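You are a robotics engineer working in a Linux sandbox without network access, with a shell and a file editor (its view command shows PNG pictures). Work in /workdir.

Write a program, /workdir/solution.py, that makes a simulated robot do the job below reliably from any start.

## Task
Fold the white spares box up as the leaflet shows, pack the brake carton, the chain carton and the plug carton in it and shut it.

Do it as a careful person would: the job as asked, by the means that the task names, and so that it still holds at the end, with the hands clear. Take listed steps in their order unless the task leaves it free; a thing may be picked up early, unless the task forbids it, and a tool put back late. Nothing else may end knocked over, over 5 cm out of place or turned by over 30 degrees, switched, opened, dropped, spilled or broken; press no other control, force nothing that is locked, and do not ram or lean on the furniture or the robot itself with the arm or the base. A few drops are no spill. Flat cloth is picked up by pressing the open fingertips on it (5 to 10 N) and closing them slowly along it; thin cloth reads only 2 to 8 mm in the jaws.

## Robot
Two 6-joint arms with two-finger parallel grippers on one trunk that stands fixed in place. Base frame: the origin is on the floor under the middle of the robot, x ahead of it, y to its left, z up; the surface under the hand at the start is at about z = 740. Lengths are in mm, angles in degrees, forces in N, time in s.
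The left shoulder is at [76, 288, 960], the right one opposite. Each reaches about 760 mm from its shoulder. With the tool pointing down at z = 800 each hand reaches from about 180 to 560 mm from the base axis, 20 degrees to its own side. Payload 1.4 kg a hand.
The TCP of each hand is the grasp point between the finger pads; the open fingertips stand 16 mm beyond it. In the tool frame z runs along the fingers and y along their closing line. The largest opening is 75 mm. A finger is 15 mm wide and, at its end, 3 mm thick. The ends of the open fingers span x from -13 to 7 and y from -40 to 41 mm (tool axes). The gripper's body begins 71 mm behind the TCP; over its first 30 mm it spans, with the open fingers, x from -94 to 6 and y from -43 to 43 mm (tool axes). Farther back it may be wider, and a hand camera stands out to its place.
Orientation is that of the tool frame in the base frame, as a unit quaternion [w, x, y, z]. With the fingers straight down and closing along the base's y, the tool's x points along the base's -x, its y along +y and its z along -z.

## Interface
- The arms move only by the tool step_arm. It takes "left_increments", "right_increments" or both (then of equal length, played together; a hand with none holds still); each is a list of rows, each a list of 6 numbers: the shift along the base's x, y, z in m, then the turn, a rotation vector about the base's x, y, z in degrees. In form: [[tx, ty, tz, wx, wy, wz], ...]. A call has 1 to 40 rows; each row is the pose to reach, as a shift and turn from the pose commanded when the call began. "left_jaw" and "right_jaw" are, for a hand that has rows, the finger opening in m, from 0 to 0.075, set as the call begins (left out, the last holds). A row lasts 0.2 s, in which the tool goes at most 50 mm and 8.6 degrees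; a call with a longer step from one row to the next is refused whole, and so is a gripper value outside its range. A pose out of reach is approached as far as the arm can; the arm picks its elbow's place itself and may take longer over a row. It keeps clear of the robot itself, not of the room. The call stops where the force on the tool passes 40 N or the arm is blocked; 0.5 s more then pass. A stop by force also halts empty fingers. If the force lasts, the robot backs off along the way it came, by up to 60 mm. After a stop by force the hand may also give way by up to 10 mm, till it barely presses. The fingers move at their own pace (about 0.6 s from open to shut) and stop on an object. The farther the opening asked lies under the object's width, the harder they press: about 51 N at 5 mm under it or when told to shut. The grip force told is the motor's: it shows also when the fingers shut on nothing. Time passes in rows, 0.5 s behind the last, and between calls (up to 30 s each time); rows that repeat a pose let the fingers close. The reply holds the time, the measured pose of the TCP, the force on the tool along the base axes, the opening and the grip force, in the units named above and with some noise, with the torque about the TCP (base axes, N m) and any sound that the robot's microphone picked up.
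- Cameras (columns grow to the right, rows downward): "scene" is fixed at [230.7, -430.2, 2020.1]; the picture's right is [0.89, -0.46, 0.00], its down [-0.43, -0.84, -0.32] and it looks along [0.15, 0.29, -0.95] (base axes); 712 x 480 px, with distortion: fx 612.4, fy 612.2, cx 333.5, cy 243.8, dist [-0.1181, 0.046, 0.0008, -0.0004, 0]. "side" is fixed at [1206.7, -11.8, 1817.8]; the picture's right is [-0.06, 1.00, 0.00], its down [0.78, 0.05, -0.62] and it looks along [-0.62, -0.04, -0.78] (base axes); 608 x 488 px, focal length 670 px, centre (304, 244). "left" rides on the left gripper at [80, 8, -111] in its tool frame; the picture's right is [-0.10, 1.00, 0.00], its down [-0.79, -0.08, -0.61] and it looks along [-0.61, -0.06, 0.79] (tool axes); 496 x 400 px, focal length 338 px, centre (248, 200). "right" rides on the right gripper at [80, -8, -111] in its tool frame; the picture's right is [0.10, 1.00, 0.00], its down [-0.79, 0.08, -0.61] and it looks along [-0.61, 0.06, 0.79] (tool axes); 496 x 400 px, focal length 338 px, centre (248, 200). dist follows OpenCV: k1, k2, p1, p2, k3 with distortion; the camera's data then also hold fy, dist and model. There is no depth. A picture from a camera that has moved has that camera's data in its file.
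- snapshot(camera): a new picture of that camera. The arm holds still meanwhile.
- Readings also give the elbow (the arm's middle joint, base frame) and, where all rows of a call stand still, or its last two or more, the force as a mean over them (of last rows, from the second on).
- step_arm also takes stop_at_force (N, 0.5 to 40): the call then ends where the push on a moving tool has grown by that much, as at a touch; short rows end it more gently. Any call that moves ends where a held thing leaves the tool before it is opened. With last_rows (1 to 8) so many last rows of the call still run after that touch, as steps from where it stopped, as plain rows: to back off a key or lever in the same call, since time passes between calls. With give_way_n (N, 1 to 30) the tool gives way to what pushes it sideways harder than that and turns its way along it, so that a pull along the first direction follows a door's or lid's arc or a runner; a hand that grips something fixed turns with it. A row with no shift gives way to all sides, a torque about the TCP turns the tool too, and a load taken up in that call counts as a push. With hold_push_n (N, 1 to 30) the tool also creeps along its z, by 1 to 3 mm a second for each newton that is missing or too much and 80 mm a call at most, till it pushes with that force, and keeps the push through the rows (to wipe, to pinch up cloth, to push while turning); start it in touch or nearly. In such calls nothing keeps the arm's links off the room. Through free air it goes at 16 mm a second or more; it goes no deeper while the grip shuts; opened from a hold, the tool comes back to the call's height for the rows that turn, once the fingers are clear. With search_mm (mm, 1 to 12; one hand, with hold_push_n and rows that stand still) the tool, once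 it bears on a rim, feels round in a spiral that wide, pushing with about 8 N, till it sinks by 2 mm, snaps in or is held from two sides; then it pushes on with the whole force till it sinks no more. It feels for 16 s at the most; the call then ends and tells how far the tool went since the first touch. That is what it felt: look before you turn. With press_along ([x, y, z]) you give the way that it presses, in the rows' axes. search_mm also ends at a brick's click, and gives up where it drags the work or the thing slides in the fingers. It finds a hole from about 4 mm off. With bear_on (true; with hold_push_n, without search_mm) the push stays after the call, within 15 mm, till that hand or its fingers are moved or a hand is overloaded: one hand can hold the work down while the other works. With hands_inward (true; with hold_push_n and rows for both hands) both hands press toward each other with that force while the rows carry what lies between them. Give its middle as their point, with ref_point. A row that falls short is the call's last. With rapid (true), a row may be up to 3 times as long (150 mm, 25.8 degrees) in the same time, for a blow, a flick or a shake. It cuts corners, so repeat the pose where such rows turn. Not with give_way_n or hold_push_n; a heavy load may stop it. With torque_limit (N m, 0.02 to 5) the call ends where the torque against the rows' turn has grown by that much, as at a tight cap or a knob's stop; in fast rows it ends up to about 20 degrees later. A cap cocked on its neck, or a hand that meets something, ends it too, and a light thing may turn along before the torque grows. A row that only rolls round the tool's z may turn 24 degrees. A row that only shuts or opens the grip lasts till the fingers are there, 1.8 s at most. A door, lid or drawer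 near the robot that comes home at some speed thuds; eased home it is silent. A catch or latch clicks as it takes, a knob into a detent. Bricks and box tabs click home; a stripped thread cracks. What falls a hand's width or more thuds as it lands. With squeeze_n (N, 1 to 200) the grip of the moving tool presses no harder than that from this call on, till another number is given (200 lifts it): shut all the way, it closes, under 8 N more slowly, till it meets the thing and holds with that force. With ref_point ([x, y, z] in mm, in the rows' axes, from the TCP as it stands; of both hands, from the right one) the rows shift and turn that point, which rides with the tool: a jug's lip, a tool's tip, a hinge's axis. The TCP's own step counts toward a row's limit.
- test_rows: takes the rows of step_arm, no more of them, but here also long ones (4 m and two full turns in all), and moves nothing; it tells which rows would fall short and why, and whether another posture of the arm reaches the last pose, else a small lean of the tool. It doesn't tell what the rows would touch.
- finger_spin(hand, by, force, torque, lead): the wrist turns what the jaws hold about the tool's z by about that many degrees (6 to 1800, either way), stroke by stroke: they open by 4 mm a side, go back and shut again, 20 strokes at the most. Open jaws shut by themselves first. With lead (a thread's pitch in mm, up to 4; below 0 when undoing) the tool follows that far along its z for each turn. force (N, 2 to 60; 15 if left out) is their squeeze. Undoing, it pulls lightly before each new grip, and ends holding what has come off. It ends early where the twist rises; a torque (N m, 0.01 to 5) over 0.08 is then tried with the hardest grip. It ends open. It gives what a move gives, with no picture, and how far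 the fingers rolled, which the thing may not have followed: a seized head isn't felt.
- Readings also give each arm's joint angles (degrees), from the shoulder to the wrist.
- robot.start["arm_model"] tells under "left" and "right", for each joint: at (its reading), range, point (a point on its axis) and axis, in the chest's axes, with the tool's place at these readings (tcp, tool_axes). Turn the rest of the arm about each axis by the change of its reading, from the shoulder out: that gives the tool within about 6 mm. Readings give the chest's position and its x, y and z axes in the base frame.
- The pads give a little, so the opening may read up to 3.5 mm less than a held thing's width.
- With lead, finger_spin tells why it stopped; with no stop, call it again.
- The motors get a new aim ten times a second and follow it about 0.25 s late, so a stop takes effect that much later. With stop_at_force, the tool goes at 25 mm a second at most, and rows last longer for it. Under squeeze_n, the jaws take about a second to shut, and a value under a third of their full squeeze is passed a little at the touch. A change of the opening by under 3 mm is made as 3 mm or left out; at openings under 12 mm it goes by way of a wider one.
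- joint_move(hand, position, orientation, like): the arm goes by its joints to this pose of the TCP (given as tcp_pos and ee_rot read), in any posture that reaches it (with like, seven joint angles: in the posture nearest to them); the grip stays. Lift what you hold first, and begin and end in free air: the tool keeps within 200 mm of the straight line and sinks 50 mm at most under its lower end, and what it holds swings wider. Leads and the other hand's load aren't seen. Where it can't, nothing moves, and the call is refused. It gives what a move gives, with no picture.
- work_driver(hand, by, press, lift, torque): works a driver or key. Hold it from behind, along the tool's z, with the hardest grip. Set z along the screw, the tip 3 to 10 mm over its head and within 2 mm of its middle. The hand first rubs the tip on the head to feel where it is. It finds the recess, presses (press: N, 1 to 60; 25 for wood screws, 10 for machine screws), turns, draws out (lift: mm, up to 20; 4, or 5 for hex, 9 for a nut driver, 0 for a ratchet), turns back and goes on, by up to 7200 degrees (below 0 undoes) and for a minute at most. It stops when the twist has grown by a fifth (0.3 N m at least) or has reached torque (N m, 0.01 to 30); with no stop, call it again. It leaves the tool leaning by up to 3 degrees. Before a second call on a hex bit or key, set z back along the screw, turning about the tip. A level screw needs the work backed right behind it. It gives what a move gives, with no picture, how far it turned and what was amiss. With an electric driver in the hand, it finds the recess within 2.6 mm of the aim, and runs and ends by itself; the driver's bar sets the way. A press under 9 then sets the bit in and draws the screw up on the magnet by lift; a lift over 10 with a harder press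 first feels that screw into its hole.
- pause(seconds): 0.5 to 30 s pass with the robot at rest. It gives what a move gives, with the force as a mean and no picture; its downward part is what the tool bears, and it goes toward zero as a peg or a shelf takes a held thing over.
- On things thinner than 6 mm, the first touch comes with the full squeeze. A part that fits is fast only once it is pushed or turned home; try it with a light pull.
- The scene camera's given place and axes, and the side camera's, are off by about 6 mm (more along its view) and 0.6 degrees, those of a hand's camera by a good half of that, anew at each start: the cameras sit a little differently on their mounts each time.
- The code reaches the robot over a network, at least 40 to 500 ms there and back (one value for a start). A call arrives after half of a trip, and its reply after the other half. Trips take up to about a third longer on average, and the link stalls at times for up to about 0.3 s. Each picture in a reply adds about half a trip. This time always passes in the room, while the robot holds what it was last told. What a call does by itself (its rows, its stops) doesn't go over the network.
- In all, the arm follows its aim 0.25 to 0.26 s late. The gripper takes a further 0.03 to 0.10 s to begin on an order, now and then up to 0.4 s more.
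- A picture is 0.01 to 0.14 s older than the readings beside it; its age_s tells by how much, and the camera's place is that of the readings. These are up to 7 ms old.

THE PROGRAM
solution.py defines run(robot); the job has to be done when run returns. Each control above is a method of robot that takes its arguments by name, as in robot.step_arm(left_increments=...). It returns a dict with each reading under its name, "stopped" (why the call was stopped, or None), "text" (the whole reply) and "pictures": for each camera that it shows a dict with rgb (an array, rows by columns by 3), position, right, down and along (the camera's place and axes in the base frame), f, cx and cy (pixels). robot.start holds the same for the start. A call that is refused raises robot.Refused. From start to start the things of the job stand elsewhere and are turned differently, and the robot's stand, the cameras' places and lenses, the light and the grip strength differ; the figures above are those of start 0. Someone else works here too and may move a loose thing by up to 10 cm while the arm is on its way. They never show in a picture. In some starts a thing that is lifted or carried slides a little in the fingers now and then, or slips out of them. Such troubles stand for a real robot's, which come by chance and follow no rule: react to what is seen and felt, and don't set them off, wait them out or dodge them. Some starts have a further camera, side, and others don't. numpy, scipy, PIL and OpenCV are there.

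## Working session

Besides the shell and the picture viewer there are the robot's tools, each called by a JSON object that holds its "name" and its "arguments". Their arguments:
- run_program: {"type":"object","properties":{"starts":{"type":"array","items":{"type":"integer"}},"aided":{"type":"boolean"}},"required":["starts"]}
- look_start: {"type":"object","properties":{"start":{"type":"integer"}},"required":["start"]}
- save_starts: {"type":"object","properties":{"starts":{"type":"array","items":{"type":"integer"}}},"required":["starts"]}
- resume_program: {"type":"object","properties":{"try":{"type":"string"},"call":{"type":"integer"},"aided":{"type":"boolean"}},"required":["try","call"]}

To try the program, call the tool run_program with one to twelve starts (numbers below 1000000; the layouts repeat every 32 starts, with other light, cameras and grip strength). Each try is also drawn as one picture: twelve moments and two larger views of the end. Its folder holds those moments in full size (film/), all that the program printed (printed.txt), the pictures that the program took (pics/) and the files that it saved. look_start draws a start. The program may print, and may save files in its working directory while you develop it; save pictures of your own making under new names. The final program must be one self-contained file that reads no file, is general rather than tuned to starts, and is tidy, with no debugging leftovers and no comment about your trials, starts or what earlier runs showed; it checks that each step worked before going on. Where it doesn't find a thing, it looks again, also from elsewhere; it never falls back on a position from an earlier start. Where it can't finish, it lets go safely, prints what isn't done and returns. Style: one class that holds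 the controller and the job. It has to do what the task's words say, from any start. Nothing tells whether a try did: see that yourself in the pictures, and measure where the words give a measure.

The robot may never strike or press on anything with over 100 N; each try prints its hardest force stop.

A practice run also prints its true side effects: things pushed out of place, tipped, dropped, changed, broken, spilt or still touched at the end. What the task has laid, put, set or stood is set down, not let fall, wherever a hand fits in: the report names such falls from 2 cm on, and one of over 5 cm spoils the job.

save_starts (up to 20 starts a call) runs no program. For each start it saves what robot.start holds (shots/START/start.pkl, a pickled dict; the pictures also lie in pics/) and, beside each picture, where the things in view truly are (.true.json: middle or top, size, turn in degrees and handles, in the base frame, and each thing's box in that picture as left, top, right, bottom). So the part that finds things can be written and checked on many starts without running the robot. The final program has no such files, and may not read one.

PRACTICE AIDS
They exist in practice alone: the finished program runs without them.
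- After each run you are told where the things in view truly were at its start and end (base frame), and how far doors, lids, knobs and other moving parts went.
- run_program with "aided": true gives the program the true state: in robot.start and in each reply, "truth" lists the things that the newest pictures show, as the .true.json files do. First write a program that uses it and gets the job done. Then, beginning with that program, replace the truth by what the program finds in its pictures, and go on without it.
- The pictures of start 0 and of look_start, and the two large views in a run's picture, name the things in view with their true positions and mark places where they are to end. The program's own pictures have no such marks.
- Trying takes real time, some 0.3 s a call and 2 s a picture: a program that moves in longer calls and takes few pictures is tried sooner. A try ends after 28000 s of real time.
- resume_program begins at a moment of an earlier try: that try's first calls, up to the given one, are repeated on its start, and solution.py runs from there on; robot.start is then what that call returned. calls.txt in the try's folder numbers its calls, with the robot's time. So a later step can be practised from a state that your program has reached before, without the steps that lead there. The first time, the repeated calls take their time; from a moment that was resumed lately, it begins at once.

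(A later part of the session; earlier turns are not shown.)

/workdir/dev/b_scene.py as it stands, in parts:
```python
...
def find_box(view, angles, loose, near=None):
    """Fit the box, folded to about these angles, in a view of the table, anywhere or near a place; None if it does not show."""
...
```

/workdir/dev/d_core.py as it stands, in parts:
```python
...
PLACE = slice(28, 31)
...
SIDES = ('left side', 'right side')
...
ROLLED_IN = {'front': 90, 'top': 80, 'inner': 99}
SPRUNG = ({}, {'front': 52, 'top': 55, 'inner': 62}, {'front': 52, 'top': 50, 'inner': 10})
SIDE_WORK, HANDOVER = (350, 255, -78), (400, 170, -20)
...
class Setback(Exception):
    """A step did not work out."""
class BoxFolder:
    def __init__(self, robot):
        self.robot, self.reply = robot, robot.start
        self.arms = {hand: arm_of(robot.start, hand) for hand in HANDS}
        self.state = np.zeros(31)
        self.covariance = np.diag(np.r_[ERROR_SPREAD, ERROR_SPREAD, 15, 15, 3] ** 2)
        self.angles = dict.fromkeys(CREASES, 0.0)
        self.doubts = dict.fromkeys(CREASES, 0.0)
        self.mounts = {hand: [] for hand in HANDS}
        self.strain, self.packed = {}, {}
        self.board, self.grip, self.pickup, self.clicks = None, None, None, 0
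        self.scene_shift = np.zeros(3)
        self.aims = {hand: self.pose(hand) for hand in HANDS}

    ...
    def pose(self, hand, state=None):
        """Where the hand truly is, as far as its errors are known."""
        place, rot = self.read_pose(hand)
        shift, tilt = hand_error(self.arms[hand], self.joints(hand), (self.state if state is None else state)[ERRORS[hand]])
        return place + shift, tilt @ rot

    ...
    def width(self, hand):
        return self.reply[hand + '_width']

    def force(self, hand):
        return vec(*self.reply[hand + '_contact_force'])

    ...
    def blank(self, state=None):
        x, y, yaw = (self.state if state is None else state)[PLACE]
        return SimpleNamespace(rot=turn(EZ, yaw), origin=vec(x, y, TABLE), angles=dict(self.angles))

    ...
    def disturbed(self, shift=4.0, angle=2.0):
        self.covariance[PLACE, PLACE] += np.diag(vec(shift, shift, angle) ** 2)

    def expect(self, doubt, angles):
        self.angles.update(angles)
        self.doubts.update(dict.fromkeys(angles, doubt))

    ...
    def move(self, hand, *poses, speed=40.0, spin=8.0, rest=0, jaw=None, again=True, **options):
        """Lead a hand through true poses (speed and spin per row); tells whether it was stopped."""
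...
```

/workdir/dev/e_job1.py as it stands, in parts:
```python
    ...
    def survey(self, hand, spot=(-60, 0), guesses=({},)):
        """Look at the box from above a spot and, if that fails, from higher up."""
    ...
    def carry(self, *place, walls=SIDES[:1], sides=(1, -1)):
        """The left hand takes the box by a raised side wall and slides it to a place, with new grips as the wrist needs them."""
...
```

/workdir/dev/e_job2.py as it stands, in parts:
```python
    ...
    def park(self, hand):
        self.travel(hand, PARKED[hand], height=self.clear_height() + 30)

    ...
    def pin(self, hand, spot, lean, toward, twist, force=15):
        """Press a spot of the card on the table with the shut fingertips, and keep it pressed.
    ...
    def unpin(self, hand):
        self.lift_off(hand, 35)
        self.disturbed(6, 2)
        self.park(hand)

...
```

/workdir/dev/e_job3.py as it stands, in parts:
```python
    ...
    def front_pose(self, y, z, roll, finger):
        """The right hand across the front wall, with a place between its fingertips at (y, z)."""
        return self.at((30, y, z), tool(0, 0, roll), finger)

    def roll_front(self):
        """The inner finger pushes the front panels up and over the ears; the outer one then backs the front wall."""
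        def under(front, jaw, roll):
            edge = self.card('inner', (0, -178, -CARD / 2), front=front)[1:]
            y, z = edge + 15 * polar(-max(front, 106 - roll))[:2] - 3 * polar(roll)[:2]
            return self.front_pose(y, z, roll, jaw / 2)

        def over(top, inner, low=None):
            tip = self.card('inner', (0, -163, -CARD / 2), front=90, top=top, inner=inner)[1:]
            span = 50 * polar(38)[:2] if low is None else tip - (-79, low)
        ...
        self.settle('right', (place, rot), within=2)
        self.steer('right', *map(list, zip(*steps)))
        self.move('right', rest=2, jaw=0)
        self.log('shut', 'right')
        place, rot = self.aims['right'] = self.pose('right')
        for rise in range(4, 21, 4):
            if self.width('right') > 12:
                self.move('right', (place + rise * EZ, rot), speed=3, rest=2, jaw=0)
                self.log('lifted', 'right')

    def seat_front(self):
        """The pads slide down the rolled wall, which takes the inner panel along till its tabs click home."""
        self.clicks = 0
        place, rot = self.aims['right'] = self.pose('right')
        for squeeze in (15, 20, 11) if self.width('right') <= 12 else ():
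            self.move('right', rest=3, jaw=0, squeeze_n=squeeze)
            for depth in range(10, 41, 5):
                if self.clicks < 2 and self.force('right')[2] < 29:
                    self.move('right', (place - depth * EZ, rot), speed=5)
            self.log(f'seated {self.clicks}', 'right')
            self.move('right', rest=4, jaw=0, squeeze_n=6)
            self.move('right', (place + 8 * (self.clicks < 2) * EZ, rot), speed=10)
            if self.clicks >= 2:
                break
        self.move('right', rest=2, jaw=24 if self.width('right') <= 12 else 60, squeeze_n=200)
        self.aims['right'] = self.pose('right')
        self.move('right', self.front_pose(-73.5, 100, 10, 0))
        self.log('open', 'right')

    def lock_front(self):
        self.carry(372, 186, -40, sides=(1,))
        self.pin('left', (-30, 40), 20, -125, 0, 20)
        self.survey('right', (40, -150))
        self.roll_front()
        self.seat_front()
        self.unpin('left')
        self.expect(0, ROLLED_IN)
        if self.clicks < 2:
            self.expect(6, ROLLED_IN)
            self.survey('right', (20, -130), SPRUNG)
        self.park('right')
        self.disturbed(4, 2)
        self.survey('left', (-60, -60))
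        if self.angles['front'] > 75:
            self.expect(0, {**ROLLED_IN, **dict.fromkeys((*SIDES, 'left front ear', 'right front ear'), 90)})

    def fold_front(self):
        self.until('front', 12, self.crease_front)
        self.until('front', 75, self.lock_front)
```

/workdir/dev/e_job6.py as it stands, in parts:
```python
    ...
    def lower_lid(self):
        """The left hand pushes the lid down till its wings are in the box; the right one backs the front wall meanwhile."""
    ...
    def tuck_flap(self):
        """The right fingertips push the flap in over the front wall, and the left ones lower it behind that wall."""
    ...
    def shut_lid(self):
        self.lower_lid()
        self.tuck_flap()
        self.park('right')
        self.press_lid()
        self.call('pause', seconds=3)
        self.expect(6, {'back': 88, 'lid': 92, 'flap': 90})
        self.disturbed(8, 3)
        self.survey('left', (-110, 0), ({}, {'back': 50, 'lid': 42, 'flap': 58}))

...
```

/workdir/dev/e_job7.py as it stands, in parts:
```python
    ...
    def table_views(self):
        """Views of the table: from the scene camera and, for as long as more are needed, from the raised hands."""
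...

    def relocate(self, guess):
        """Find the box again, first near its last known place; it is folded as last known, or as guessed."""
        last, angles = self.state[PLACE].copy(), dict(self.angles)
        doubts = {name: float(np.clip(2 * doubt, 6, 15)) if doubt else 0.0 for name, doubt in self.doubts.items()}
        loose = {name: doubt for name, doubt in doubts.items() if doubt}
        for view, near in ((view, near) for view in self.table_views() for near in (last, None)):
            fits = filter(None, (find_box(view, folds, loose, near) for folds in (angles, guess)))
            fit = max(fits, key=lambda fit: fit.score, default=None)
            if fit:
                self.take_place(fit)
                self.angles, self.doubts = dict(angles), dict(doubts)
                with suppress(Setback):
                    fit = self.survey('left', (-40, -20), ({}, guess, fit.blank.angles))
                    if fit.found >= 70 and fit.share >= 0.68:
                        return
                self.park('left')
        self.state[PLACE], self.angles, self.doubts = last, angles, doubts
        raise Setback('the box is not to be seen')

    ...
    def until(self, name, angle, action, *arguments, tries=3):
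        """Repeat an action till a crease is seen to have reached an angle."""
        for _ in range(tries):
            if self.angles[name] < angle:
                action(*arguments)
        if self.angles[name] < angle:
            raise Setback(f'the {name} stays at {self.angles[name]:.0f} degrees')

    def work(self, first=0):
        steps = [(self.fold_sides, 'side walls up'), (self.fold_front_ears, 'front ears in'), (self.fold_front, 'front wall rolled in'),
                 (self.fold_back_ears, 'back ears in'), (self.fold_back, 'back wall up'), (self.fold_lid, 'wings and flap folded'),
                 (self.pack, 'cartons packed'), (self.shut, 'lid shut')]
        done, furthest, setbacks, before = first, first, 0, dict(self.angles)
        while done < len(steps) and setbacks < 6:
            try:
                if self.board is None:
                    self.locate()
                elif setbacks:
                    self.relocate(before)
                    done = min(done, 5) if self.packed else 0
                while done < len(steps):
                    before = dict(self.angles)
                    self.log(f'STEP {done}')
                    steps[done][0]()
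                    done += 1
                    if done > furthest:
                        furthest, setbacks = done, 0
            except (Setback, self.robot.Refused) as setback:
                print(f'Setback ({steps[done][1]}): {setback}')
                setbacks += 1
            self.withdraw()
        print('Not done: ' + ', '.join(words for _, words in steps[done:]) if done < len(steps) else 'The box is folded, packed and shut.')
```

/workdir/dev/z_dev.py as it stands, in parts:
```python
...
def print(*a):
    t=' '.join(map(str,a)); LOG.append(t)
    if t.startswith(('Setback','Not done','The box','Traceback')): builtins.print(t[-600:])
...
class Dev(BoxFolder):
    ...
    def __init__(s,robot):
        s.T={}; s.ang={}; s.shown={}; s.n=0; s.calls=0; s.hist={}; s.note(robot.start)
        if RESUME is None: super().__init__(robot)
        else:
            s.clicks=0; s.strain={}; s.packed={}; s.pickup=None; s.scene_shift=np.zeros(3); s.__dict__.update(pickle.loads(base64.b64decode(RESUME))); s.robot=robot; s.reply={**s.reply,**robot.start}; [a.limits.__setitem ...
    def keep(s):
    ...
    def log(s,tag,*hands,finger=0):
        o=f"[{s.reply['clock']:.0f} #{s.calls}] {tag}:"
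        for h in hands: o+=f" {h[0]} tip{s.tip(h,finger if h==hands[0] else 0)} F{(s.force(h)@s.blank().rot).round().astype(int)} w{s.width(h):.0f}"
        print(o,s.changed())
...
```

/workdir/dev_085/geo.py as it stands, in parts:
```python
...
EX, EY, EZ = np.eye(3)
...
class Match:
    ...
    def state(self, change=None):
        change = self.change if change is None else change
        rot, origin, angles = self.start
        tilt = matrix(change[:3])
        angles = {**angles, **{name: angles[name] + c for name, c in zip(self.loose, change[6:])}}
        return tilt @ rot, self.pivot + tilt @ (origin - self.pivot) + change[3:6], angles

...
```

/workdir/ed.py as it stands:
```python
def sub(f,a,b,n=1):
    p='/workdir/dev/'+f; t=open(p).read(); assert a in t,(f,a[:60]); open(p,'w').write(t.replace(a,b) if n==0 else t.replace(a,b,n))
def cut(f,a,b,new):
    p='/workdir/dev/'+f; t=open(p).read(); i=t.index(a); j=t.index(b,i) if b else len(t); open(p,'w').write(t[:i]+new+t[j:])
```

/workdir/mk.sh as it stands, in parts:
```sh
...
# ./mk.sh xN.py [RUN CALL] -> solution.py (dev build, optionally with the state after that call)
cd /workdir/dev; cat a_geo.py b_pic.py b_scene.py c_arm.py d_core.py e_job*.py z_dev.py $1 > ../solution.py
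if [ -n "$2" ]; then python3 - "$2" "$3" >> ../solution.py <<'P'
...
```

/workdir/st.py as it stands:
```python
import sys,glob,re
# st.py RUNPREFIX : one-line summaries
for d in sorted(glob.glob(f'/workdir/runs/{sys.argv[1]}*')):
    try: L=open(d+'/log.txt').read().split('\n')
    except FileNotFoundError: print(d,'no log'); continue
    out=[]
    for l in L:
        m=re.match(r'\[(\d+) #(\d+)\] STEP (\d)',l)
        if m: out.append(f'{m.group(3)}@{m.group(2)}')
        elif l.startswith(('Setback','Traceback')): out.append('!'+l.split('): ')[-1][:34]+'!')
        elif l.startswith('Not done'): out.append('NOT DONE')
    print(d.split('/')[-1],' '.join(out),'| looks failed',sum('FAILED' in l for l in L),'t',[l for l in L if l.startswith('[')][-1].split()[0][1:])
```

```bash
cd /workdir && cat > /tmp/e2.py <<'P'
import sys; sys.path.insert(0,'/workdir')
from ed import *
cut('e_job3.py', '    def seat_front(self):', None, '''    def seat_front(self):
        """The pads slide down the rolled wall, which takes the inner panel along till its tabs click home."""
        place, rot = self.aims['right'] = self.pose('right')
        for squeeze in (15, 20, 11):
            if self.clicks >= TABS:
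                break
            self.move('right', rest=3, jaw=0, squeeze_n=squeeze)
            for depth in range(10, 41, 5):
                if self.clicks < TABS and self.force('right')[2] < 29:
                    self.move('right', (place - depth * EZ, rot), speed=5)
            self.log(f'seated {self.clicks}', 'right')
            self.move('right', rest=4, jaw=0, squeeze_n=6)
            self.move('right', (place + 8 * (self.clicks < TABS) * EZ, rot), speed=10)

    def lock_front(self):
        self.carry(372, 186, -40, sides=(1,))
        self.pin('left', (-30, 40), 20, -125, 0, 20)
        self.survey('right', (40, -150))
        self.outcomes = [ROLLED_IN, *SPRUNG]
        rolled = self.roll_front()
        if rolled:
            self.seat_front()
        self.move('right', rest=2, jaw=24 if rolled else 60, squeeze_n=200)
        self.aims['right'] = self.pose('right')
        self.move('right', self.front_pose(-73.5, 100, 10, 0))
        self.log('open', 'right')
        self.unpin('left')
        self.park('right')
        self.expect(6 * (self.clicks < TABS), ROLLED_IN)
        self.disturbed(4, 2)
        self.survey('left', (-60, -60), self.outcomes)

    def fold_front(self):
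        self.until('front', 12, self.crease_front)
        for _ in range(4):
            if self.clicks < TABS:
                self.lock_front()
        if self.clicks < TABS and self.angles['front'] < 75:
            raise Setback('the front wall springs open')
        self.expect(0, {**ROLLED_IN, **dict.fromkeys((*SIDES, 'left front ear', 'right front ear'), 90)})

''')
sub('e_job3.py', '''                self.log('lifted', 'right')

''', '''                self.log('lifted', 'right')
        return self.width('right') <= 12

''')
sub('e_job3.py', '''        """The inner finger pushes the front panels up and over the ears; the outer one then backs the front wall."""''',
 '''        """The inner finger pushes the front panels up and over the ears while the outer one backs the front wall.

        Tells whether the jaws end shut on the doubled wall."""''')
sub('d_core.py', "SPRUNG = ({}, {'front': 52, 'top': 55, 'inner': 62}, {'front': 52, 'top': 50, 'inner': 10})", "SPRUNG = ({'front': 52, 'top': 55, 'inner': 62}, {'front': 52, 'top': 50, 'inner': 10})\nTABS = 2")
sub('d_core.py', "self.strain, self.packed = {}, {}", "self.strain, self.packed, self.outcomes = {}, {}, []")
sub('z_dev.py', "s.pickup=None;", "s.pickup=None; s.outcomes=[];")
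sub('e_job7.py', '''    def relocate(self, guess):
        """Find the box again, first near its last known place; it is folded as last known, or as guessed."""
        last, angles = self.state[PLACE].copy(), dict(self.angles)
        doubts = {name: float(np.clip(2 * doubt, 6, 15)) if doubt else 0.0 for name, doubt in self.doubts.items()}
        loose = {name: doubt for name, doubt in doubts.items() if doubt}
        for view, near in ((view, near) for view in self.table_views() for near in (last, None)):
            fits = filter(None, (find_box(view, folds, loose, near) for folds in (angles, guess)))
''', '''    def relocate(self):
        """Find the box again, first near its last known place; the last action on it may or may not have had its outcome."""
        last, angles, guesses = self.state[PLACE].copy(), dict(self.angles), [{}, *self.outcomes]
        loose = {name: min(max(2 * doubt, 6), 15) for name, doubt in self.doubts.items() if doubt or any(name in g for g in guesses)}
        doubts = {**self.doubts, **loose}
        for view, near in ((view, near) for view in self.table_views() for near in (last, None)):
            fits = filter(None, (find_box(view, {**angles, **guess}, loose, near) for guess in guesses))
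''')
sub('e_job7.py', "({}, guess, fit.blank.angles))", "[*guesses, fit.blank.angles])")
sub('e_job7.py', '''            if self.angles[name] < angle:
                action(*arguments)
''', '''            if self.angles[name] < angle:
                self.outcomes = [{name: self.angles[name]}, {name: angle + 8}]
                action(*arguments)
                self.outcomes = []
''')
sub('e_job7.py', "done, furthest, setbacks, before = first, first, 0, dict(self.angles)", "done, furthest, setbacks = first, first, 0")
sub('e_job7.py', "self.relocate(before)", "self.relocate()")
sub('e_job7.py', "                    before = dict(self.angles)\n", "")
sub('e_job3.py', '''        self.expect(0, {**ROLLED_IN, **dict.fromkeys((*SIDES, 'left front ear', 'right front ear'), 90)})
''', '''        self.expect(0, {**ROLLED_IN, **dict.fromkeys((*SIDES, 'left front ear', 'right front ear'), 90)})
        self.outcomes = []
''')
sub('e_job6.py', '''        self.lower_lid()
        self.tuck_flap()''', '''        self.outcomes = [SHUT, AJAR]
        self.lower_lid()
        self.tuck_flap()''')
sub('e_job6.py', "self.expect(6, {'back': 88, 'lid': 92, 'flap': 90})", "self.expect(6, SHUT)")
sub('e_job6.py', "({}, {'back': 50, 'lid': 42, 'flap': 58}))", "self.outcomes)")
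sub('d_core.py', "TABS = 2", "SHUT, AJAR = {'back': 88, 'lid': 92, 'flap': 90}, {'back': 50, 'lid': 42, 'flap': 58}\nTABS = 2")
P
python3 /tmp/e2.py && ./mk.sh x1.py && echo ok
```

```text
ok
```

{"name": "run_program", "arguments": {"starts": [8,1,2,5,7,9], "aided": true}}

```text
start 8: the program ran to its end; ended at 1106 s after 755 calls; force stops 0; side effects: none; picture: runs/087_start8/film.png
truly, at the start (base frame, mm): white spares box middle [479.0, 205.0, 741.0], turned 26.0 degrees; brake carton middle [319.0, -93.0, 762.0], turned -158.0 degrees; white spares box inside top [479.0, 206.0, 743.0], turned 26.0 degrees; chain carton middle [346.0, -174.0, 761.0], turned -168.0 degrees; plug carton middle [372.0, -255.0, 763.0], turned -159.0 degrees; spares board middle [344.0, -169.0, 746.0], turned -162.0 degrees; white spares box left side middle [371.0, 152.0, 741.0], turned to 0.0 degrees (shut 90.0, open 0.0); white spares box left back ear middle [327.0, 242.0, 741.0], turned to 0.0 degrees (shut 90.0, open 0.0); white spares box left front ear middle [416.0, 60.0, 741.0], turned to -0.0 degrees (shut 90.0, open 0.0); white spares box left lid wing middle [293.0, 335.0, 741.0], turned to 0.0 degrees (shut 90.0, open 0.0); white spares box back wall middle [435.0, 295.0, 741.0], turned to -0.0 degrees (shut 90.0, open 0.0); white spares box front wall middle [524.0, 114.0, 741.0], turned to -0.0 degrees (shut 90.0, open 0.0); white spares box wall top middle [536.0, 90.0, 741.0], turned to -0.0 degrees (shut 90.0, open 0.0); white spares box inner wall middle [548.0, 66.0, 741.0], turned to -0.0 degrees (shut 90.0, open 0.0); white spares box lid middle [393.0, 381.0, 741.0], turned to 0.0 degrees (shut 90.0, open 0.0); white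 spares box right side middle [588.0, 258.0, 741.0], turned to 0.0 degrees (shut 90.0, open 0.0)
truly, at the end (base frame, mm): white spares box middle [407.0, 165.0, 741.0], turned 8.0 degrees; brake carton middle [360.0, 158.0, 753.0], turned -82.0 degrees; white spares box inside top [407.0, 167.0, 743.0], turned 8.0 degrees; chain carton middle [419.0, 170.0, 752.0], turned -82.0 degrees; plug carton middle [466.0, 173.0, 754.0], turned -82.0 degrees; white spares box left back ear middle [328.0, 228.0, 765.0], turned to 89.5 degrees (shut 90.0, open 0.0); white spares box back wall middle [396.0, 242.0, 766.0], turned to 87.5 degrees (shut 90.0, open 0.0); white spares box right back ear middle [466.0, 248.0, 766.0], turned to 89.6 degrees (shut 90.0, open 0.0); spares board middle [344.0, -169.0, 746.0], turned -162.0 degrees; white spares box lid middle [406.0, 172.0, 787.0], turned to 94.5 degrees (shut 90.0, open 0.0); white spares box left lid wing middle [316.0, 157.0, 769.0], turned to 92.3 degrees (shut 90.0, open 0.0); white spares box left side middle [312.0, 152.0, 766.0], turned to 91.5 degrees (shut 90.0, open 0.0); white spares box right lid wing middle [497.0, 183.0, 769.0], turned to 92.2 degrees (shut 90.0, open 0.0); white spares box right side middle [503.0, 179.0, 766.0], turned to 89.6 degrees (shut 90.0, open 0.0)
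truly, parts that move: white spares box left side turns from 90 (shut) to 0 (open) degrees: 0 at the start, 0 to 152 on the way, 91.5 at the end; white spares box left back ear turns from 90 (shut) to 0 (open) degrees: 0 at the start, -44 to 139.3 on the way, 89.5 at the end; white spares box left front ear turns from 90 (shut) to 0 (open) degrees: -0 at the start, -43.5 to 141.3 on the way, 89.6 at the end; white spares box left lid wing turns from 90 (shut) to 0 (open) degrees: 0 at the start, 0 to 158.1 on the way, 92.3 at the end; white spares box back wall turns from 90 (shut) to 0 (open) degrees: -0 at the start, -1.3 to 90.6 on the way, 87.5 at the end; white spares box front wall turns from 90 (shut) to 0 (open) degrees: -0 at the start, -0.4 to 90.6 on the way, 89.5 at the end; white spares box wall top turns from 90 (shut) to 0 (open) degrees: -0 at the start, -0 to 98.3 on the way, 80.2 at the end; white spares box inner wall turns from 90 (shut) to 0 (open) degrees: -0 at the start, -0 to 110.1 on the way, 98.8 at the end
The box is folded, packed and shut.

start 1: the program ran to its end; ended at 1246 s after 743 calls; force stops 0; side effects: none; picture: runs/087_start1/film.png
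truly, at the start (base frame, mm): white spares box middle [372.0, 7.0, 741.0], turned -69.0 degrees; brake carton middle [491.0, -249.0, 762.0], turned 115.0 degrees; white spares box inside top [374.0, 7.0, 743.0], turned -69.0 degrees; chain carton middle [412.0, -280.0, 761.0], turned 105.0 degrees; plug carton middle [333.0, -311.0, 763.0], turned 114.0 degrees; white spares box front wall middle [278.0, -30.0, 741.0], turned to -0.0 degrees (shut 90.0, open 0.0); white spares box wall top middle [253.0, -40.0, 741.0], turned to -0.0 degrees (shut 90.0, open 0.0); white spares box left front ear middle [233.0, 82.0, 741.0], turned to -0.0 degrees (shut 90.0, open 0.0); white spares box inner wall middle [228.0, -50.0, 741.0], turned to -0.0 degrees (shut 90.0, open 0.0); white spares box left side middle [328.0, 119.0, 741.0], turned to 0.0 degrees (shut 90.0, open 0.0); spares board middle [416.0, -278.0, 746.0], turned 111.0 degrees; white spares box right front ear middle [321.0, -143.0, 741.0], turned to -0.0 degrees (shut 90.0, open 0.0); white spares box back wall middle [466.0, 43.0, 741.0], turned to -0.0 degrees (shut 90.0, open 0.0); white spares box right side middle [416.0, -106.0, 741.0], turned to 0.0 degrees (shut 90.0, open 0.0); white spares box left back ear middle [422.0, 155.0, 741.0], turned to 0.0 degrees (shut 90.0, open 0.0); white spares box right back ear middle [509.0, -69.0, 741.0], turned to 0.0 degrees (shut 90.0, open 0.0)
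truly, at the end (base frame, mm): white spares box middle [402.0, 167.0, 741.0], turned 8.0 degrees; brake carton middle [355.0, 167.0, 753.0], turned -82.0 degrees; white spares box inside top [402.0, 169.0, 743.0], turned 8.0 degrees; plug carton middle [462.0, 179.0, 754.0], turned -82.0 degrees; spares board middle [416.0, -278.0, 746.0], turned 111.0 degrees; white spares box left back ear middle [324.0, 231.0, 765.0], turned to 89.5 degrees (shut 90.0, open 0.0); white spares box back wall middle [392.0, 244.0, 766.0], turned to 87.5 degrees (shut 90.0, open 0.0); white spares box right back ear middle [461.0, 250.0, 766.0], turned to 89.6 degrees (shut 90.0, open 0.0); white spares box lid middle [401.0, 174.0, 787.0], turned to 94.1 degrees (shut 90.0, open 0.0); white spares box left lid wing middle [312.0, 159.0, 769.0], turned to 93.3 degrees (shut 90.0, open 0.0); white spares box left side middle [307.0, 154.0, 766.0], turned to 91.4 degrees (shut 90.0, open 0.0); white spares box right lid wing middle [492.0, 185.0, 769.0], turned to 92.7 degrees (shut 90.0, open 0.0); white spares box right side middle [498.0, 181.0, 766.0], turned to 89.5 degrees (shut 90.0, open 0.0)
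truly, parts that move: white spares box front wall turns from 90 (shut) to 0 (open) degrees: -0 at the start, -0 to 90.6 on the way, 89.5 at the end; white spares box wall top turns from 90 (shut) to 0 (open) degrees: -0 at the start, -0 to 98.4 on the way, 78.8 at the end; white spares box left front ear turns from 90 (shut) to 0 (open) degrees: -0 at the start, -39.2 to 145.8 on the way, 89.6 at the end; white spares box inner wall turns from 90 (shut) to 0 (open) degrees: -0 at the start, -0 to 111.2 on the way, 100.2 at the end; white spares box left side turns from 90 (shut) to 0 (open) degrees: 0 at the start, 0 to 150.9 on the way, 91.4 at the end; white spares box right front ear turns from 90 (shut) to 0 (open) degrees: -0 at the start, -43.6 to 145.6 on the way, 89.6 at the end; white spares box back wall turns from 90 (shut) to 0 (open) degrees: -0 at the start, -1.3 to 90.5 on the way, 87.5 at the end; white spares box right side turns from 90 (shut) to 0 (open) degrees: 0 at the start, 0 to 152 on the way, 89.5 at the end
The box is folded, packed and shut.

start 2: the program ran to its end; ended at 1323 s after 758 calls; force stops 0; side effects: none; picture: runs/087_start2/film.png
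truly, at the start (base frame, mm): white spares box middle [465.0, 160.0, 741.0], turned 10.0 degrees; brake carton middle [467.0, -183.0, 762.0], turned 175.0 degrees; white spares box inside top [465.0, 162.0, 743.0], turned 10.0 degrees; chain carton middle [453.0, -267.0, 761.0], turned 165.0 degrees; plug carton middle [440.0, -351.0, 763.0], turned 174.0 degrees; white spares box left front ear middle [364.0, 38.0, 741.0], turned to -0.0 degrees (shut 90.0, open 0.0); white spares box left side middle [346.0, 139.0, 741.0], turned to 0.0 degrees (shut 90.0, open 0.0); spares board middle [454.0, -262.0, 746.0], turned 171.0 degrees; white spares box left back ear middle [329.0, 238.0, 741.0], turned to 0.0 degrees (shut 90.0, open 0.0); white spares box front wall middle [483.0, 61.0, 741.0], turned to -0.0 degrees (shut 90.0, open 0.0); white spares box wall top middle [488.0, 34.0, 741.0], turned to -0.0 degrees (shut 90.0, open 0.0); white spares box inner wall middle [492.0, 8.0, 741.0], turned to -0.0 degrees (shut 90.0, open 0.0); white spares box back wall middle [447.0, 260.0, 741.0], turned to -0.0 degrees (shut 90.0, open 0.0); white spares box left lid wing middle [321.0, 337.0, 741.0], turned to 0.0 degrees (shut 90.0, open 0.0); white spares box right front ear middle [602.0, 81.0, 741.0], turned to -0.0 degrees (shut 90.0, open 0.0); white spares box right side middle [584.0, 182.0, 741.0], turned to 0.0 degrees (shut 90.0, open 0.0)
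truly, at the end (base frame, mm): white spares box middle [402.0, 164.0, 741.0], turned 7.0 degrees; brake carton middle [350.0, 161.0, 753.0], turned -83.0 degrees; white spares box inside top [401.0, 165.0, 743.0], turned 7.0 degrees; chain carton middle [411.0, 165.0, 752.0], turned -84.0 degrees; white spares box left back ear middle [324.0, 228.0, 765.0], turned to 89.5 degrees (shut 90.0, open 0.0); white spares box back wall middle [392.0, 241.0, 766.0], turned to 88.0 degrees (shut 90.0, open 0.0); spares board middle [454.0, -262.0, 746.0], turned 171.0 degrees; white spares box right back ear middle [462.0, 245.0, 766.0], turned to 89.4 degrees (shut 90.0, open 0.0); white spares box lid middle [401.0, 170.0, 789.0], turned to 92.7 degrees (shut 90.0, open 0.0); white spares box left lid wing middle [311.0, 157.0, 770.0], turned to 92.7 degrees (shut 90.0, open 0.0); white spares box left side middle [306.0, 152.0, 766.0], turned to 91.5 degrees (shut 90.0, open 0.0); white spares box right lid wing middle [491.0, 178.0, 770.0], turned to 93.3 degrees (shut 90.0, open 0.0); white spares box right side middle [498.0, 175.0, 766.0], turned to 89.3 degrees (shut 90.0, open 0.0)
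truly, parts that move: white spares box left front ear turns from 90 (shut) to 0 (open) degrees: -0 at the start, -42.4 to 147.5 on the way, 89.6 at the end; white spares box left side turns from 90 (shut) to 0 (open) degrees: 0 at the start, 0 to 151.7 on the way, 91.5 at the end; white spares box left back ear turns from 90 (shut) to 0 (open) degrees: 0 at the start, -42.8 to 141.6 on the way, 89.5 at the end; white spares box front wall turns from 90 (shut) to 0 (open) degrees: -0 at the start, -0.3 to 90.6 on the way, 89.5 at the end; white spares box wall top turns from 90 (shut) to 0 (open) degrees: -0 at the start, -0 to 98.4 on the way, 80.4 at the end; white spares box inner wall turns from 90 (shut) to 0 (open) degrees: -0 at the start, -0 to 110.5 on the way, 98.6 at the end; white spares box back wall turns from 90 (shut) to 0 (open) degrees: -0 at the start, -1.4 to 90.5 on the way, 88 at the end; white spares box left lid wing turns from 90 (shut) to 0 (open) degrees: 0 at the start, 0 to 157.6 on the way, 92.7 at the end
The box is folded, packed and shut.

start 5: the program ran to its end; ended at 1194 s after 728 calls; force stops 0; side effects: none; picture: runs/087_start5/film.png
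truly, at the start (base frame, mm): white spares box middle [323.0, 16.0, 741.0], turned -61.0 degrees; brake carton middle [493.0, -229.0, 762.0], turned 107.0 degrees; white spares box inside top [325.0, 17.0, 743.0], turned -61.0 degrees; chain carton middle [410.0, -248.0, 761.0], turned 97.0 degrees; plug carton middle [328.0, -267.0, 763.0], turned 106.0 degrees; white spares box left side middle [264.0, 121.0, 741.0], turned to 0.0 degrees (shut 90.0, open 0.0); white spares box front wall middle [235.0, -33.0, 741.0], turned to -0.0 degrees (shut 90.0, open 0.0); white spares box left front ear middle [175.0, 71.0, 741.0], turned to -0.0 degrees (shut 90.0, open 0.0); white spares box wall top middle [211.0, -46.0, 741.0], turned to -0.0 degrees (shut 90.0, open 0.0); spares board middle [415.0, -247.0, 746.0], turned 103.0 degrees; white spares box inner wall middle [188.0, -60.0, 741.0], turned to -0.0 degrees (shut 90.0, open 0.0); white spares box back wall middle [411.0, 65.0, 741.0], turned to -0.0 degrees (shut 90.0, open 0.0); white spares box left back ear middle [352.0, 170.0, 741.0], turned to 0.0 degrees (shut 90.0, open 0.0); white spares box right side middle [382.0, -89.0, 741.0], turned to 0.0 degrees (shut 90.0, open 0.0); white spares box right front ear middle [293.0, -139.0, 741.0], turned to -0.0 degrees (shut 90.0, open 0.0); white spares box right back ear middle [469.0, -40.0, 741.0], turned to 0.0 degrees (shut 90.0, open 0.0)
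truly, at the end (base frame, mm): white spares box middle [411.0, 163.0, 741.0], turned 7.0 degrees; brake carton middle [360.0, 164.0, 753.0], turned -83.0 degrees; white spares box inside top [411.0, 164.0, 743.0], turned 7.0 degrees; chain carton middle [420.0, 167.0, 752.0], turned 97.0 degrees; plug carton middle [468.0, 175.0, 754.0], turned 97.0 degrees; white spares box left back ear middle [334.0, 227.0, 765.0], turned to 89.5 degrees (shut 90.0, open 0.0); spares board middle [415.0, -247.0, 746.0], turned 103.0 degrees; white spares box back wall middle [402.0, 240.0, 766.0], turned to 87.4 degrees (shut 90.0, open 0.0); white spares box right back ear middle [471.0, 244.0, 766.0], turned to 89.4 degrees (shut 90.0, open 0.0); white spares box lid middle [411.0, 170.0, 790.0], turned to 92.6 degrees (shut 90.0, open 0.0); white spares box left lid wing middle [321.0, 155.0, 771.0], turned to 93.8 degrees (shut 90.0, open 0.0); white spares box left side middle [316.0, 151.0, 766.0], turned to 91.5 degrees (shut 90.0, open 0.0); white spares box right lid wing middle [501.0, 178.0, 771.0], turned to 93.3 degrees (shut 90.0, open 0.0); orange t-shirt middle [653.0, -402.0, 775.0], its own corners (two of the hem, then the upper outer ends) [[648.0, -483.0, 742.0], [630.0, -407.0, 741.0], [751.0, -386.0, 741.0], [580.0, -463.0, 743.0]], the middle of its top edge [706.0, -311.0, 742.0], 17% lying open; white spares box right side middle [507.0, 175.0, 766.0], turned to 89.2 degrees (shut 90.0, open 0.0)
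truly, parts that move: white spares box left side turns from 90 (shut) to 0 (open) degrees: 0 at the start, 0 to 151.1 on the way, 91.5 at the end; white spares box front wall turns from 90 (shut) to 0 (open) degrees: -0 at the start, -0.4 to 90.7 on the way, 89.5 at the end; white spares box left front ear turns from 90 (shut) to 0 (open) degrees: -0 at the start, -39.9 to 139.6 on the way, 89.6 at the end; white spares box wall top turns from 90 (shut) to 0 (open) degrees: -0 at the start, -0 to 98.4 on the way, 81.2 at the end; white spares box inner wall turns from 90 (shut) to 0 (open) degrees: -0 at the start, -0 to 110.1 on the way, 97.9 at the end; white spares box back wall turns from 90 (shut) to 0 (open) degrees: -0 at the start, -1.9 to 90.6 on the way, 87.4 at the end; white spares box left back ear turns from 90 (shut) to 0 (open) degrees: 0 at the start, -40.4 to 140.9 on the way, 89.5 at the end; white spares box right side turns from 90 (shut) to 0 (open) degrees: 0 at the start, 0 to 152.3 on the way, 89.2 at the end
The box is folded, packed and shut.

start 7: the program ran to its end; ended at 1235 s after 735 calls; force stops 0; side effects: none; picture: runs/087_start7/film.png
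truly, at the start (base frame, mm): white spares box middle [420.0, 172.0, 741.0], turned -46.0 degrees; brake carton middle [503.0, -249.0, 762.0], turned 1.0 degrees; white spares box inside top [422.0, 173.0, 743.0], turned -46.0 degrees; chain carton middle [507.0, -164.0, 761.0], turned -9.0 degrees; plug carton middle [512.0, -79.0, 763.0], turned 0.0 degrees; white spares box left front ear middle [263.0, 187.0, 741.0], turned to -0.0 degrees (shut 90.0, open 0.0); white spares box front wall middle [348.0, 102.0, 741.0], turned to -0.0 degrees (shut 90.0, open 0.0); white spares box wall top middle [328.0, 83.0, 741.0], turned to -0.0 degrees (shut 90.0, open 0.0); white spares box inner wall middle [309.0, 64.0, 741.0], turned to -0.0 degrees (shut 90.0, open 0.0); white spares box left side middle [336.0, 259.0, 741.0], turned to 0.0 degrees (shut 90.0, open 0.0); white spares box right front ear middle [431.0, 14.0, 741.0], turned to -0.0 degrees (shut 90.0, open 0.0); white spares box left back ear middle [408.0, 328.0, 741.0], turned to 0.0 degrees (shut 90.0, open 0.0); white spares box back wall middle [493.0, 242.0, 741.0], turned to -0.0 degrees (shut 90.0, open 0.0); white spares box right side middle [504.0, 86.0, 741.0], turned to 0.0 degrees (shut 90.0, open 0.0); white spares box right back ear middle [576.0, 156.0, 741.0], turned to 0.0 degrees (shut 90.0, open 0.0); white spares box left lid wing middle [486.0, 390.0, 741.0], turned to 0.0 degrees (shut 90.0, open 0.0)
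truly, at the end (base frame, mm): white spares box middle [404.0, 164.0, 741.0], turned 8.0 degrees; brake carton middle [355.0, 162.0, 753.0], turned 98.0 degrees; white spares box inside top [404.0, 165.0, 743.0], turned 8.0 degrees; chain carton middle [414.0, 171.0, 752.0], turned 97.0 degrees; plug carton middle [460.0, 178.0, 754.0], turned 98.0 degrees; white spares box left back ear middle [326.0, 227.0, 765.0], turned to 89.5 degrees (shut 90.0, open 0.0); white spares box back wall middle [393.0, 241.0, 766.0], turned to 87.4 degrees (shut 90.0, open 0.0); white spares box right back ear middle [463.0, 246.0, 766.0], turned to 89.5 degrees (shut 90.0, open 0.0); white spares box lid middle [403.0, 171.0, 789.0], turned to 93.0 degrees (shut 90.0, open 0.0); white spares box left lid wing middle [314.0, 155.0, 771.0], turned to 93.7 degrees (shut 90.0, open 0.0); white spares box left side middle [309.0, 150.0, 766.0], turned to 91.5 degrees (shut 90.0, open 0.0); white spares box right lid wing middle [494.0, 180.0, 771.0], turned to 92.9 degrees (shut 90.0, open 0.0); spares board middle [507.0, -169.0, 746.0], turned -3.0 degrees; white spares box right side middle [500.0, 177.0, 766.0], turned to 89.3 degrees (shut 90.0, open 0.0)
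truly, parts that move: white spares box left front ear turns from 90 (shut) to 0 (open) degrees: -0 at the start, -41.4 to 137.8 on the way, 89.6 at the end; white spares box front wall turns from 90 (shut) to 0 (open) degrees: -0 at the start, -0.5 to 90.7 on the way, 89.5 at the end; white spares box wall top turns from 90 (shut) to 0 (open) degrees: -0 at the start, -0 to 98.5 on the way, 80.7 at the end; white spares box inner wall turns from 90 (shut) to 0 (open) degrees: -0 at the start, -0 to 109.3 on the way, 98.4 at the end; white spares box left side turns from 90 (shut) to 0 (open) degrees: 0 at the start, 0 to 151.5 on the way, 91.5 at the end; white spares box right front ear turns from 90 (shut) to 0 (open) degrees: -0 at the start, -44 to 142.2 on the way, 89.6 at the end; white spares box left back ear turns from 90 (shut) to 0 (open) degrees: 0 at the start, -41.9 to 139.9 on the way, 89.5 at the end; white spares box back wall turns from 90 (shut) to 0 (open) degrees: -0 at the start, -2 to 90.5 on the way, 87.4 at the end
The box is folded, packed and shut.

start 9: the program ran to its end; ended at 1056 s after 718 calls; force stops 0; side effects: none; picture: runs/087_start9/film.png
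truly, at the start (base frame, mm): white spares box middle [482.0, 96.0, 741.0], turned -1.0 degrees; brake carton middle [531.0, -230.0, 762.0], turned 107.0 degrees; white spares box inside top [482.0, 98.0, 743.0], turned -1.0 degrees; chain carton middle [449.0, -250.0, 761.0], turned 97.0 degrees; plug carton middle [366.0, -269.0, 763.0], turned 106.0 degrees; white spares box left side middle [361.0, 98.0, 741.0], turned to 0.0 degrees (shut 90.0, open 0.0); white spares box left front ear middle [360.0, -5.0, 741.0], turned to -0.0 degrees (shut 90.0, open 0.0); white spares box left back ear middle [362.0, 198.0, 741.0], turned to 0.0 degrees (shut 90.0, open 0.0); white spares box front wall middle [480.0, -5.0, 741.0], turned to -0.0 degrees (shut 90.0, open 0.0); white spares box wall top middle [480.0, -32.0, 741.0], turned to -0.0 degrees (shut 90.0, open 0.0); white spares box inner wall middle [479.0, -59.0, 741.0], turned to -0.0 degrees (shut 90.0, open 0.0); white spares box back wall middle [483.0, 197.0, 741.0], turned to -0.0 degrees (shut 90.0, open 0.0); white spares box left lid wing middle [374.0, 297.0, 741.0], turned to 0.0 degrees (shut 90.0, open 0.0); spares board middle [454.0, -248.0, 746.0], turned 103.0 degrees; white spares box lid middle [484.0, 292.0, 741.0], turned to 0.0 degrees (shut 90.0, open 0.0); white spares box right side middle [602.0, 94.0, 741.0], turned to 0.0 degrees (shut 90.0, open 0.0)
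truly, at the end (base frame, mm): white spares box middle [408.0, 167.0, 741.0], turned 9.0 degrees; brake carton middle [361.0, 166.0, 753.0], turned 100.0 degrees; white spares box inside top [408.0, 169.0, 743.0], turned 9.0 degrees; chain carton middle [419.0, 176.0, 752.0], turned 100.0 degrees; white spares box left back ear middle [328.0, 229.0, 765.0], turned to 89.5 degrees (shut 90.0, open 0.0); white spares box back wall middle [396.0, 244.0, 766.0], turned to 87.4 degrees (shut 90.0, open 0.0); spares board middle [454.0, -248.0, 746.0], turned 103.0 degrees; white spares box right back ear middle [465.0, 251.0, 766.0], turned to 89.4 degrees (shut 90.0, open 0.0); white spares box lid middle [407.0, 175.0, 790.0], turned to 92.2 degrees (shut 90.0, open 0.0); white spares box left lid wing middle [318.0, 157.0, 772.0], turned to 93.5 degrees (shut 90.0, open 0.0); white spares box left side middle [314.0, 152.0, 766.0], turned to 91.5 degrees (shut 90.0, open 0.0); white spares box right lid wing middle [497.0, 186.0, 772.0], turned to 93.2 degrees (shut 90.0, open 0.0); white spares box right side middle [504.0, 183.0, 766.0], turned to 89.1 degrees (shut 90.0, open 0.0)
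truly, parts that move: white spares box left side turns from 90 (shut) to 0 (open) degrees: 0 at the start, 0 to 152 on the way, 91.5 at the end; white spares box left front ear turns from 90 (shut) to 0 (open) degrees: -0 at the start, -43.4 to 141.3 on the way, 89.6 at the end; white spares box left back ear turns from 90 (shut) to 0 (open) degrees: 0 at the start, -43.9 to 142.4 on the way, 89.5 at the end; white spares box front wall turns from 90 (shut) to 0 (open) degrees: -0 at the start, -0.3 to 90.7 on the way, 89.5 at the end; white spares box wall top turns from 90 (shut) to 0 (open) degrees: -0 at the start, -0 to 98.6 on the way, 80.1 at the end; white spares box inner wall turns from 90 (shut) to 0 (open) degrees: -0 at the start, -0 to 111.1 on the way, 98.9 at the end; white spares box back wall turns from 90 (shut) to 0 (open) degrees: -0 at the start, -2.1 to 90.6 on the way, 87.4 at the end; white spares box left lid wing turns from 90 (shut) to 0 (open) degrees: 0 at the start, 0 to 158.8 on the way, 93.5 at the end
The box is folded, packed and shut.
```

```bash
cd /workdir; [ -d dev_087 ] || cp -r dev dev_087; python3 st.py 087; ls runs/087_start8/film | head -20; python3 -c "
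from PIL import Image; print(Image.open('/workdir/runs/087_start8/film.png').size)"; cat dev/c_arm.py
```

```text
087_start1 0@10 1@186 2@290 3@368 4@427 5@449 6@602 7@678 | looks failed 1 t 1227
087_start2 0@10 1@196 2@300 3@378 4@441 5@463 6@615 7@693 | looks failed 2 t 1303
087_start5 0@10 1@165 2@271 3@349 4@415 5@436 6@584 7@663 | looks failed 3 t 1175
087_start7 0@10 1@173 2@275 3@351 4@419 5@440 6@596 7@670 | looks failed 3 t 1215
087_start8 0@10 1@209 2@309 3@385 4@450 5@471 6@620 7@691 | looks failed 3 t 1089
087_start9 0@10 1@137 2@239 3@317 4@384 5@405 6@559 7@653 | looks failed 2 t 1040
00_0s.png
01_31s.png
02_81s.png
03_118s.png
04_187s.png
05_262s.png
06_417s.png
07_578s.png
08_716s.png
09_839s.png
10_985s.png
11_1106s.png
(1280, 1000)
# ---------------------------------------------------------------- the arms

JOINTS = [0, 1, 3, 4, 5, 6]
STIFFNESS = vec(300, 300, 300, 20, 20, 20) * 1000
ELBOW = (24, 143)
TIP = 16.0
SHOULDER, UPPER_ARM, FOREARM, WRIST_LINK, WRIST_POINT = vec(20, 40.9), 264.0, vec(245, 60), 74.0, vec(-44, 0, -166.3)
# What sets a hand off its readings: six joint offsets (degrees), the give of five joints (degrees per N m), a shift (mm).
ERROR_SPREAD = vec(0.5, 0.5, 0.5, 4, 4, 4, 0.3, 0.3, 1, 1, 1, 3.5, 3.5, 1.5)


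def arm_of(start, hand):
    model = start['arm_model'][hand]
    chest, axes = vec(*start['chest position']), np.array(start['chest axes'], float)
    limits = np.array(model['range'], float)[JOINTS]
    limits[2] = ELBOW
    return SimpleNamespace(home=vec(*model['at'])[JOINTS], limits=limits,
                           points=chest + np.array(model['point'])[JOINTS] @ axes, axes=unit(np.array(model['axis'])[JOINTS] @ axes),
                           tcp=chest + vec(*model['tcp']) @ axes,
                           rot=Rotation.from_matrix((np.array(model['tool_axes']) @ axes).T).as_matrix())


def forward(arm, joints):
    """The tool's place and axes, and the points and axes of the joints."""
    rot, shift, points, axes = np.eye(3), np.zeros(3), [], []
    for point, axis, angle in zip(arm.points, arm.axes, joints - arm.home):
        points.append(rot @ point + shift)
        axes.append(rot @ axis)
        rot = rot @ turn(axis, angle)
        shift = points[-1] - rot @ point
    return rot @ arm.tcp + shift, rot @ arm.rot, np.array(points), np.array(axes)


def inverse(arm, pose):
    """Joint angles for a pose, and how many degrees they keep from their limits."""
    wrist = pose[0] + pose[1] @ WRIST_POINT - arm.points[0]
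    heading, sense = bearing(wrist), np.sign(arm.axes[0, 2])
    wrist, rot = wrist @ turn(EZ, heading), turn(EZ, -heading) @ pose[1]
    dip = bearing((rot[0, 2], -rot[2, 2]))
    out, up = wrist[::2] - SHOULDER - WRIST_LINK * polar(-dip)[:2]
    upper, fore = UPPER_ARM, np.linalg.norm(FOREARM)
    bend = np.degrees(np.arccos(np.clip((out ** 2 + up ** 2 - upper ** 2 - fore ** 2) / (2 * upper * fore), -1, 1)))
    shoulder = bearing((up, out)) - bearing(upper * EX + fore * polar(bend))
    elbow = bend + bearing(FOREARM)
    sideways = np.degrees(np.arcsin(np.clip(rot[1, 2], -1, 1)))
    front = -rot[:, 0] @ turn(EY, dip) @ turn(EZ, sideways)
    joints = vec(sense * heading, shoulder, elbow, wrap(dip + 90 - shoulder - elbow), 90 - sense * sideways, -sense * bearing(front[:0:-1]))
    return np.clip(joints, *arm.limits.T), min((joints - arm.limits[:, 0]).min(), (arm.limits[:, 1] - joints).min())


def give(arm, joints, force):
    """How far the soft joints let the fingertips yield to a force."""
    place, rot, points, axes = forward(arm, joints)
    levers = np.cross(axes, place + TIP * rot[:, 2] - points)
    return levers.T @ (levers @ force / STIFFNESS)


def hand_error(arm, joints, errors):
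    """The shift and the rotation that take the read pose of a hand to its true pose."""
    def bent(angles):
        place, rot, points, axes = forward(arm, angles)
        masses = [(0.6, points[1:3].mean(0), 1), (0.8, points[2:4].mean(0), 2), (0.45, points[3], 2), (0.4, points[4], 3),
                  (0.4, points[5], 4), (0.7, (points[5] + place) / 2, 5)]
        load = vec(*(sum(mass * (centre - points[i]) for mass, centre, link in masses if link >= i) @ np.cross(axes[i], EZ)
                     for i in range(1, 6))) * 0.00981
        true_place, true_rot, _, _ = forward(arm, angles + errors[:6] + np.r_[0, errors[6:11] * load])
        return true_place - place, true_rot @ rot.T

    shift, rot = bent(joints)
    return shift - bent(arm.home)[0] + errors[11:], rot
```

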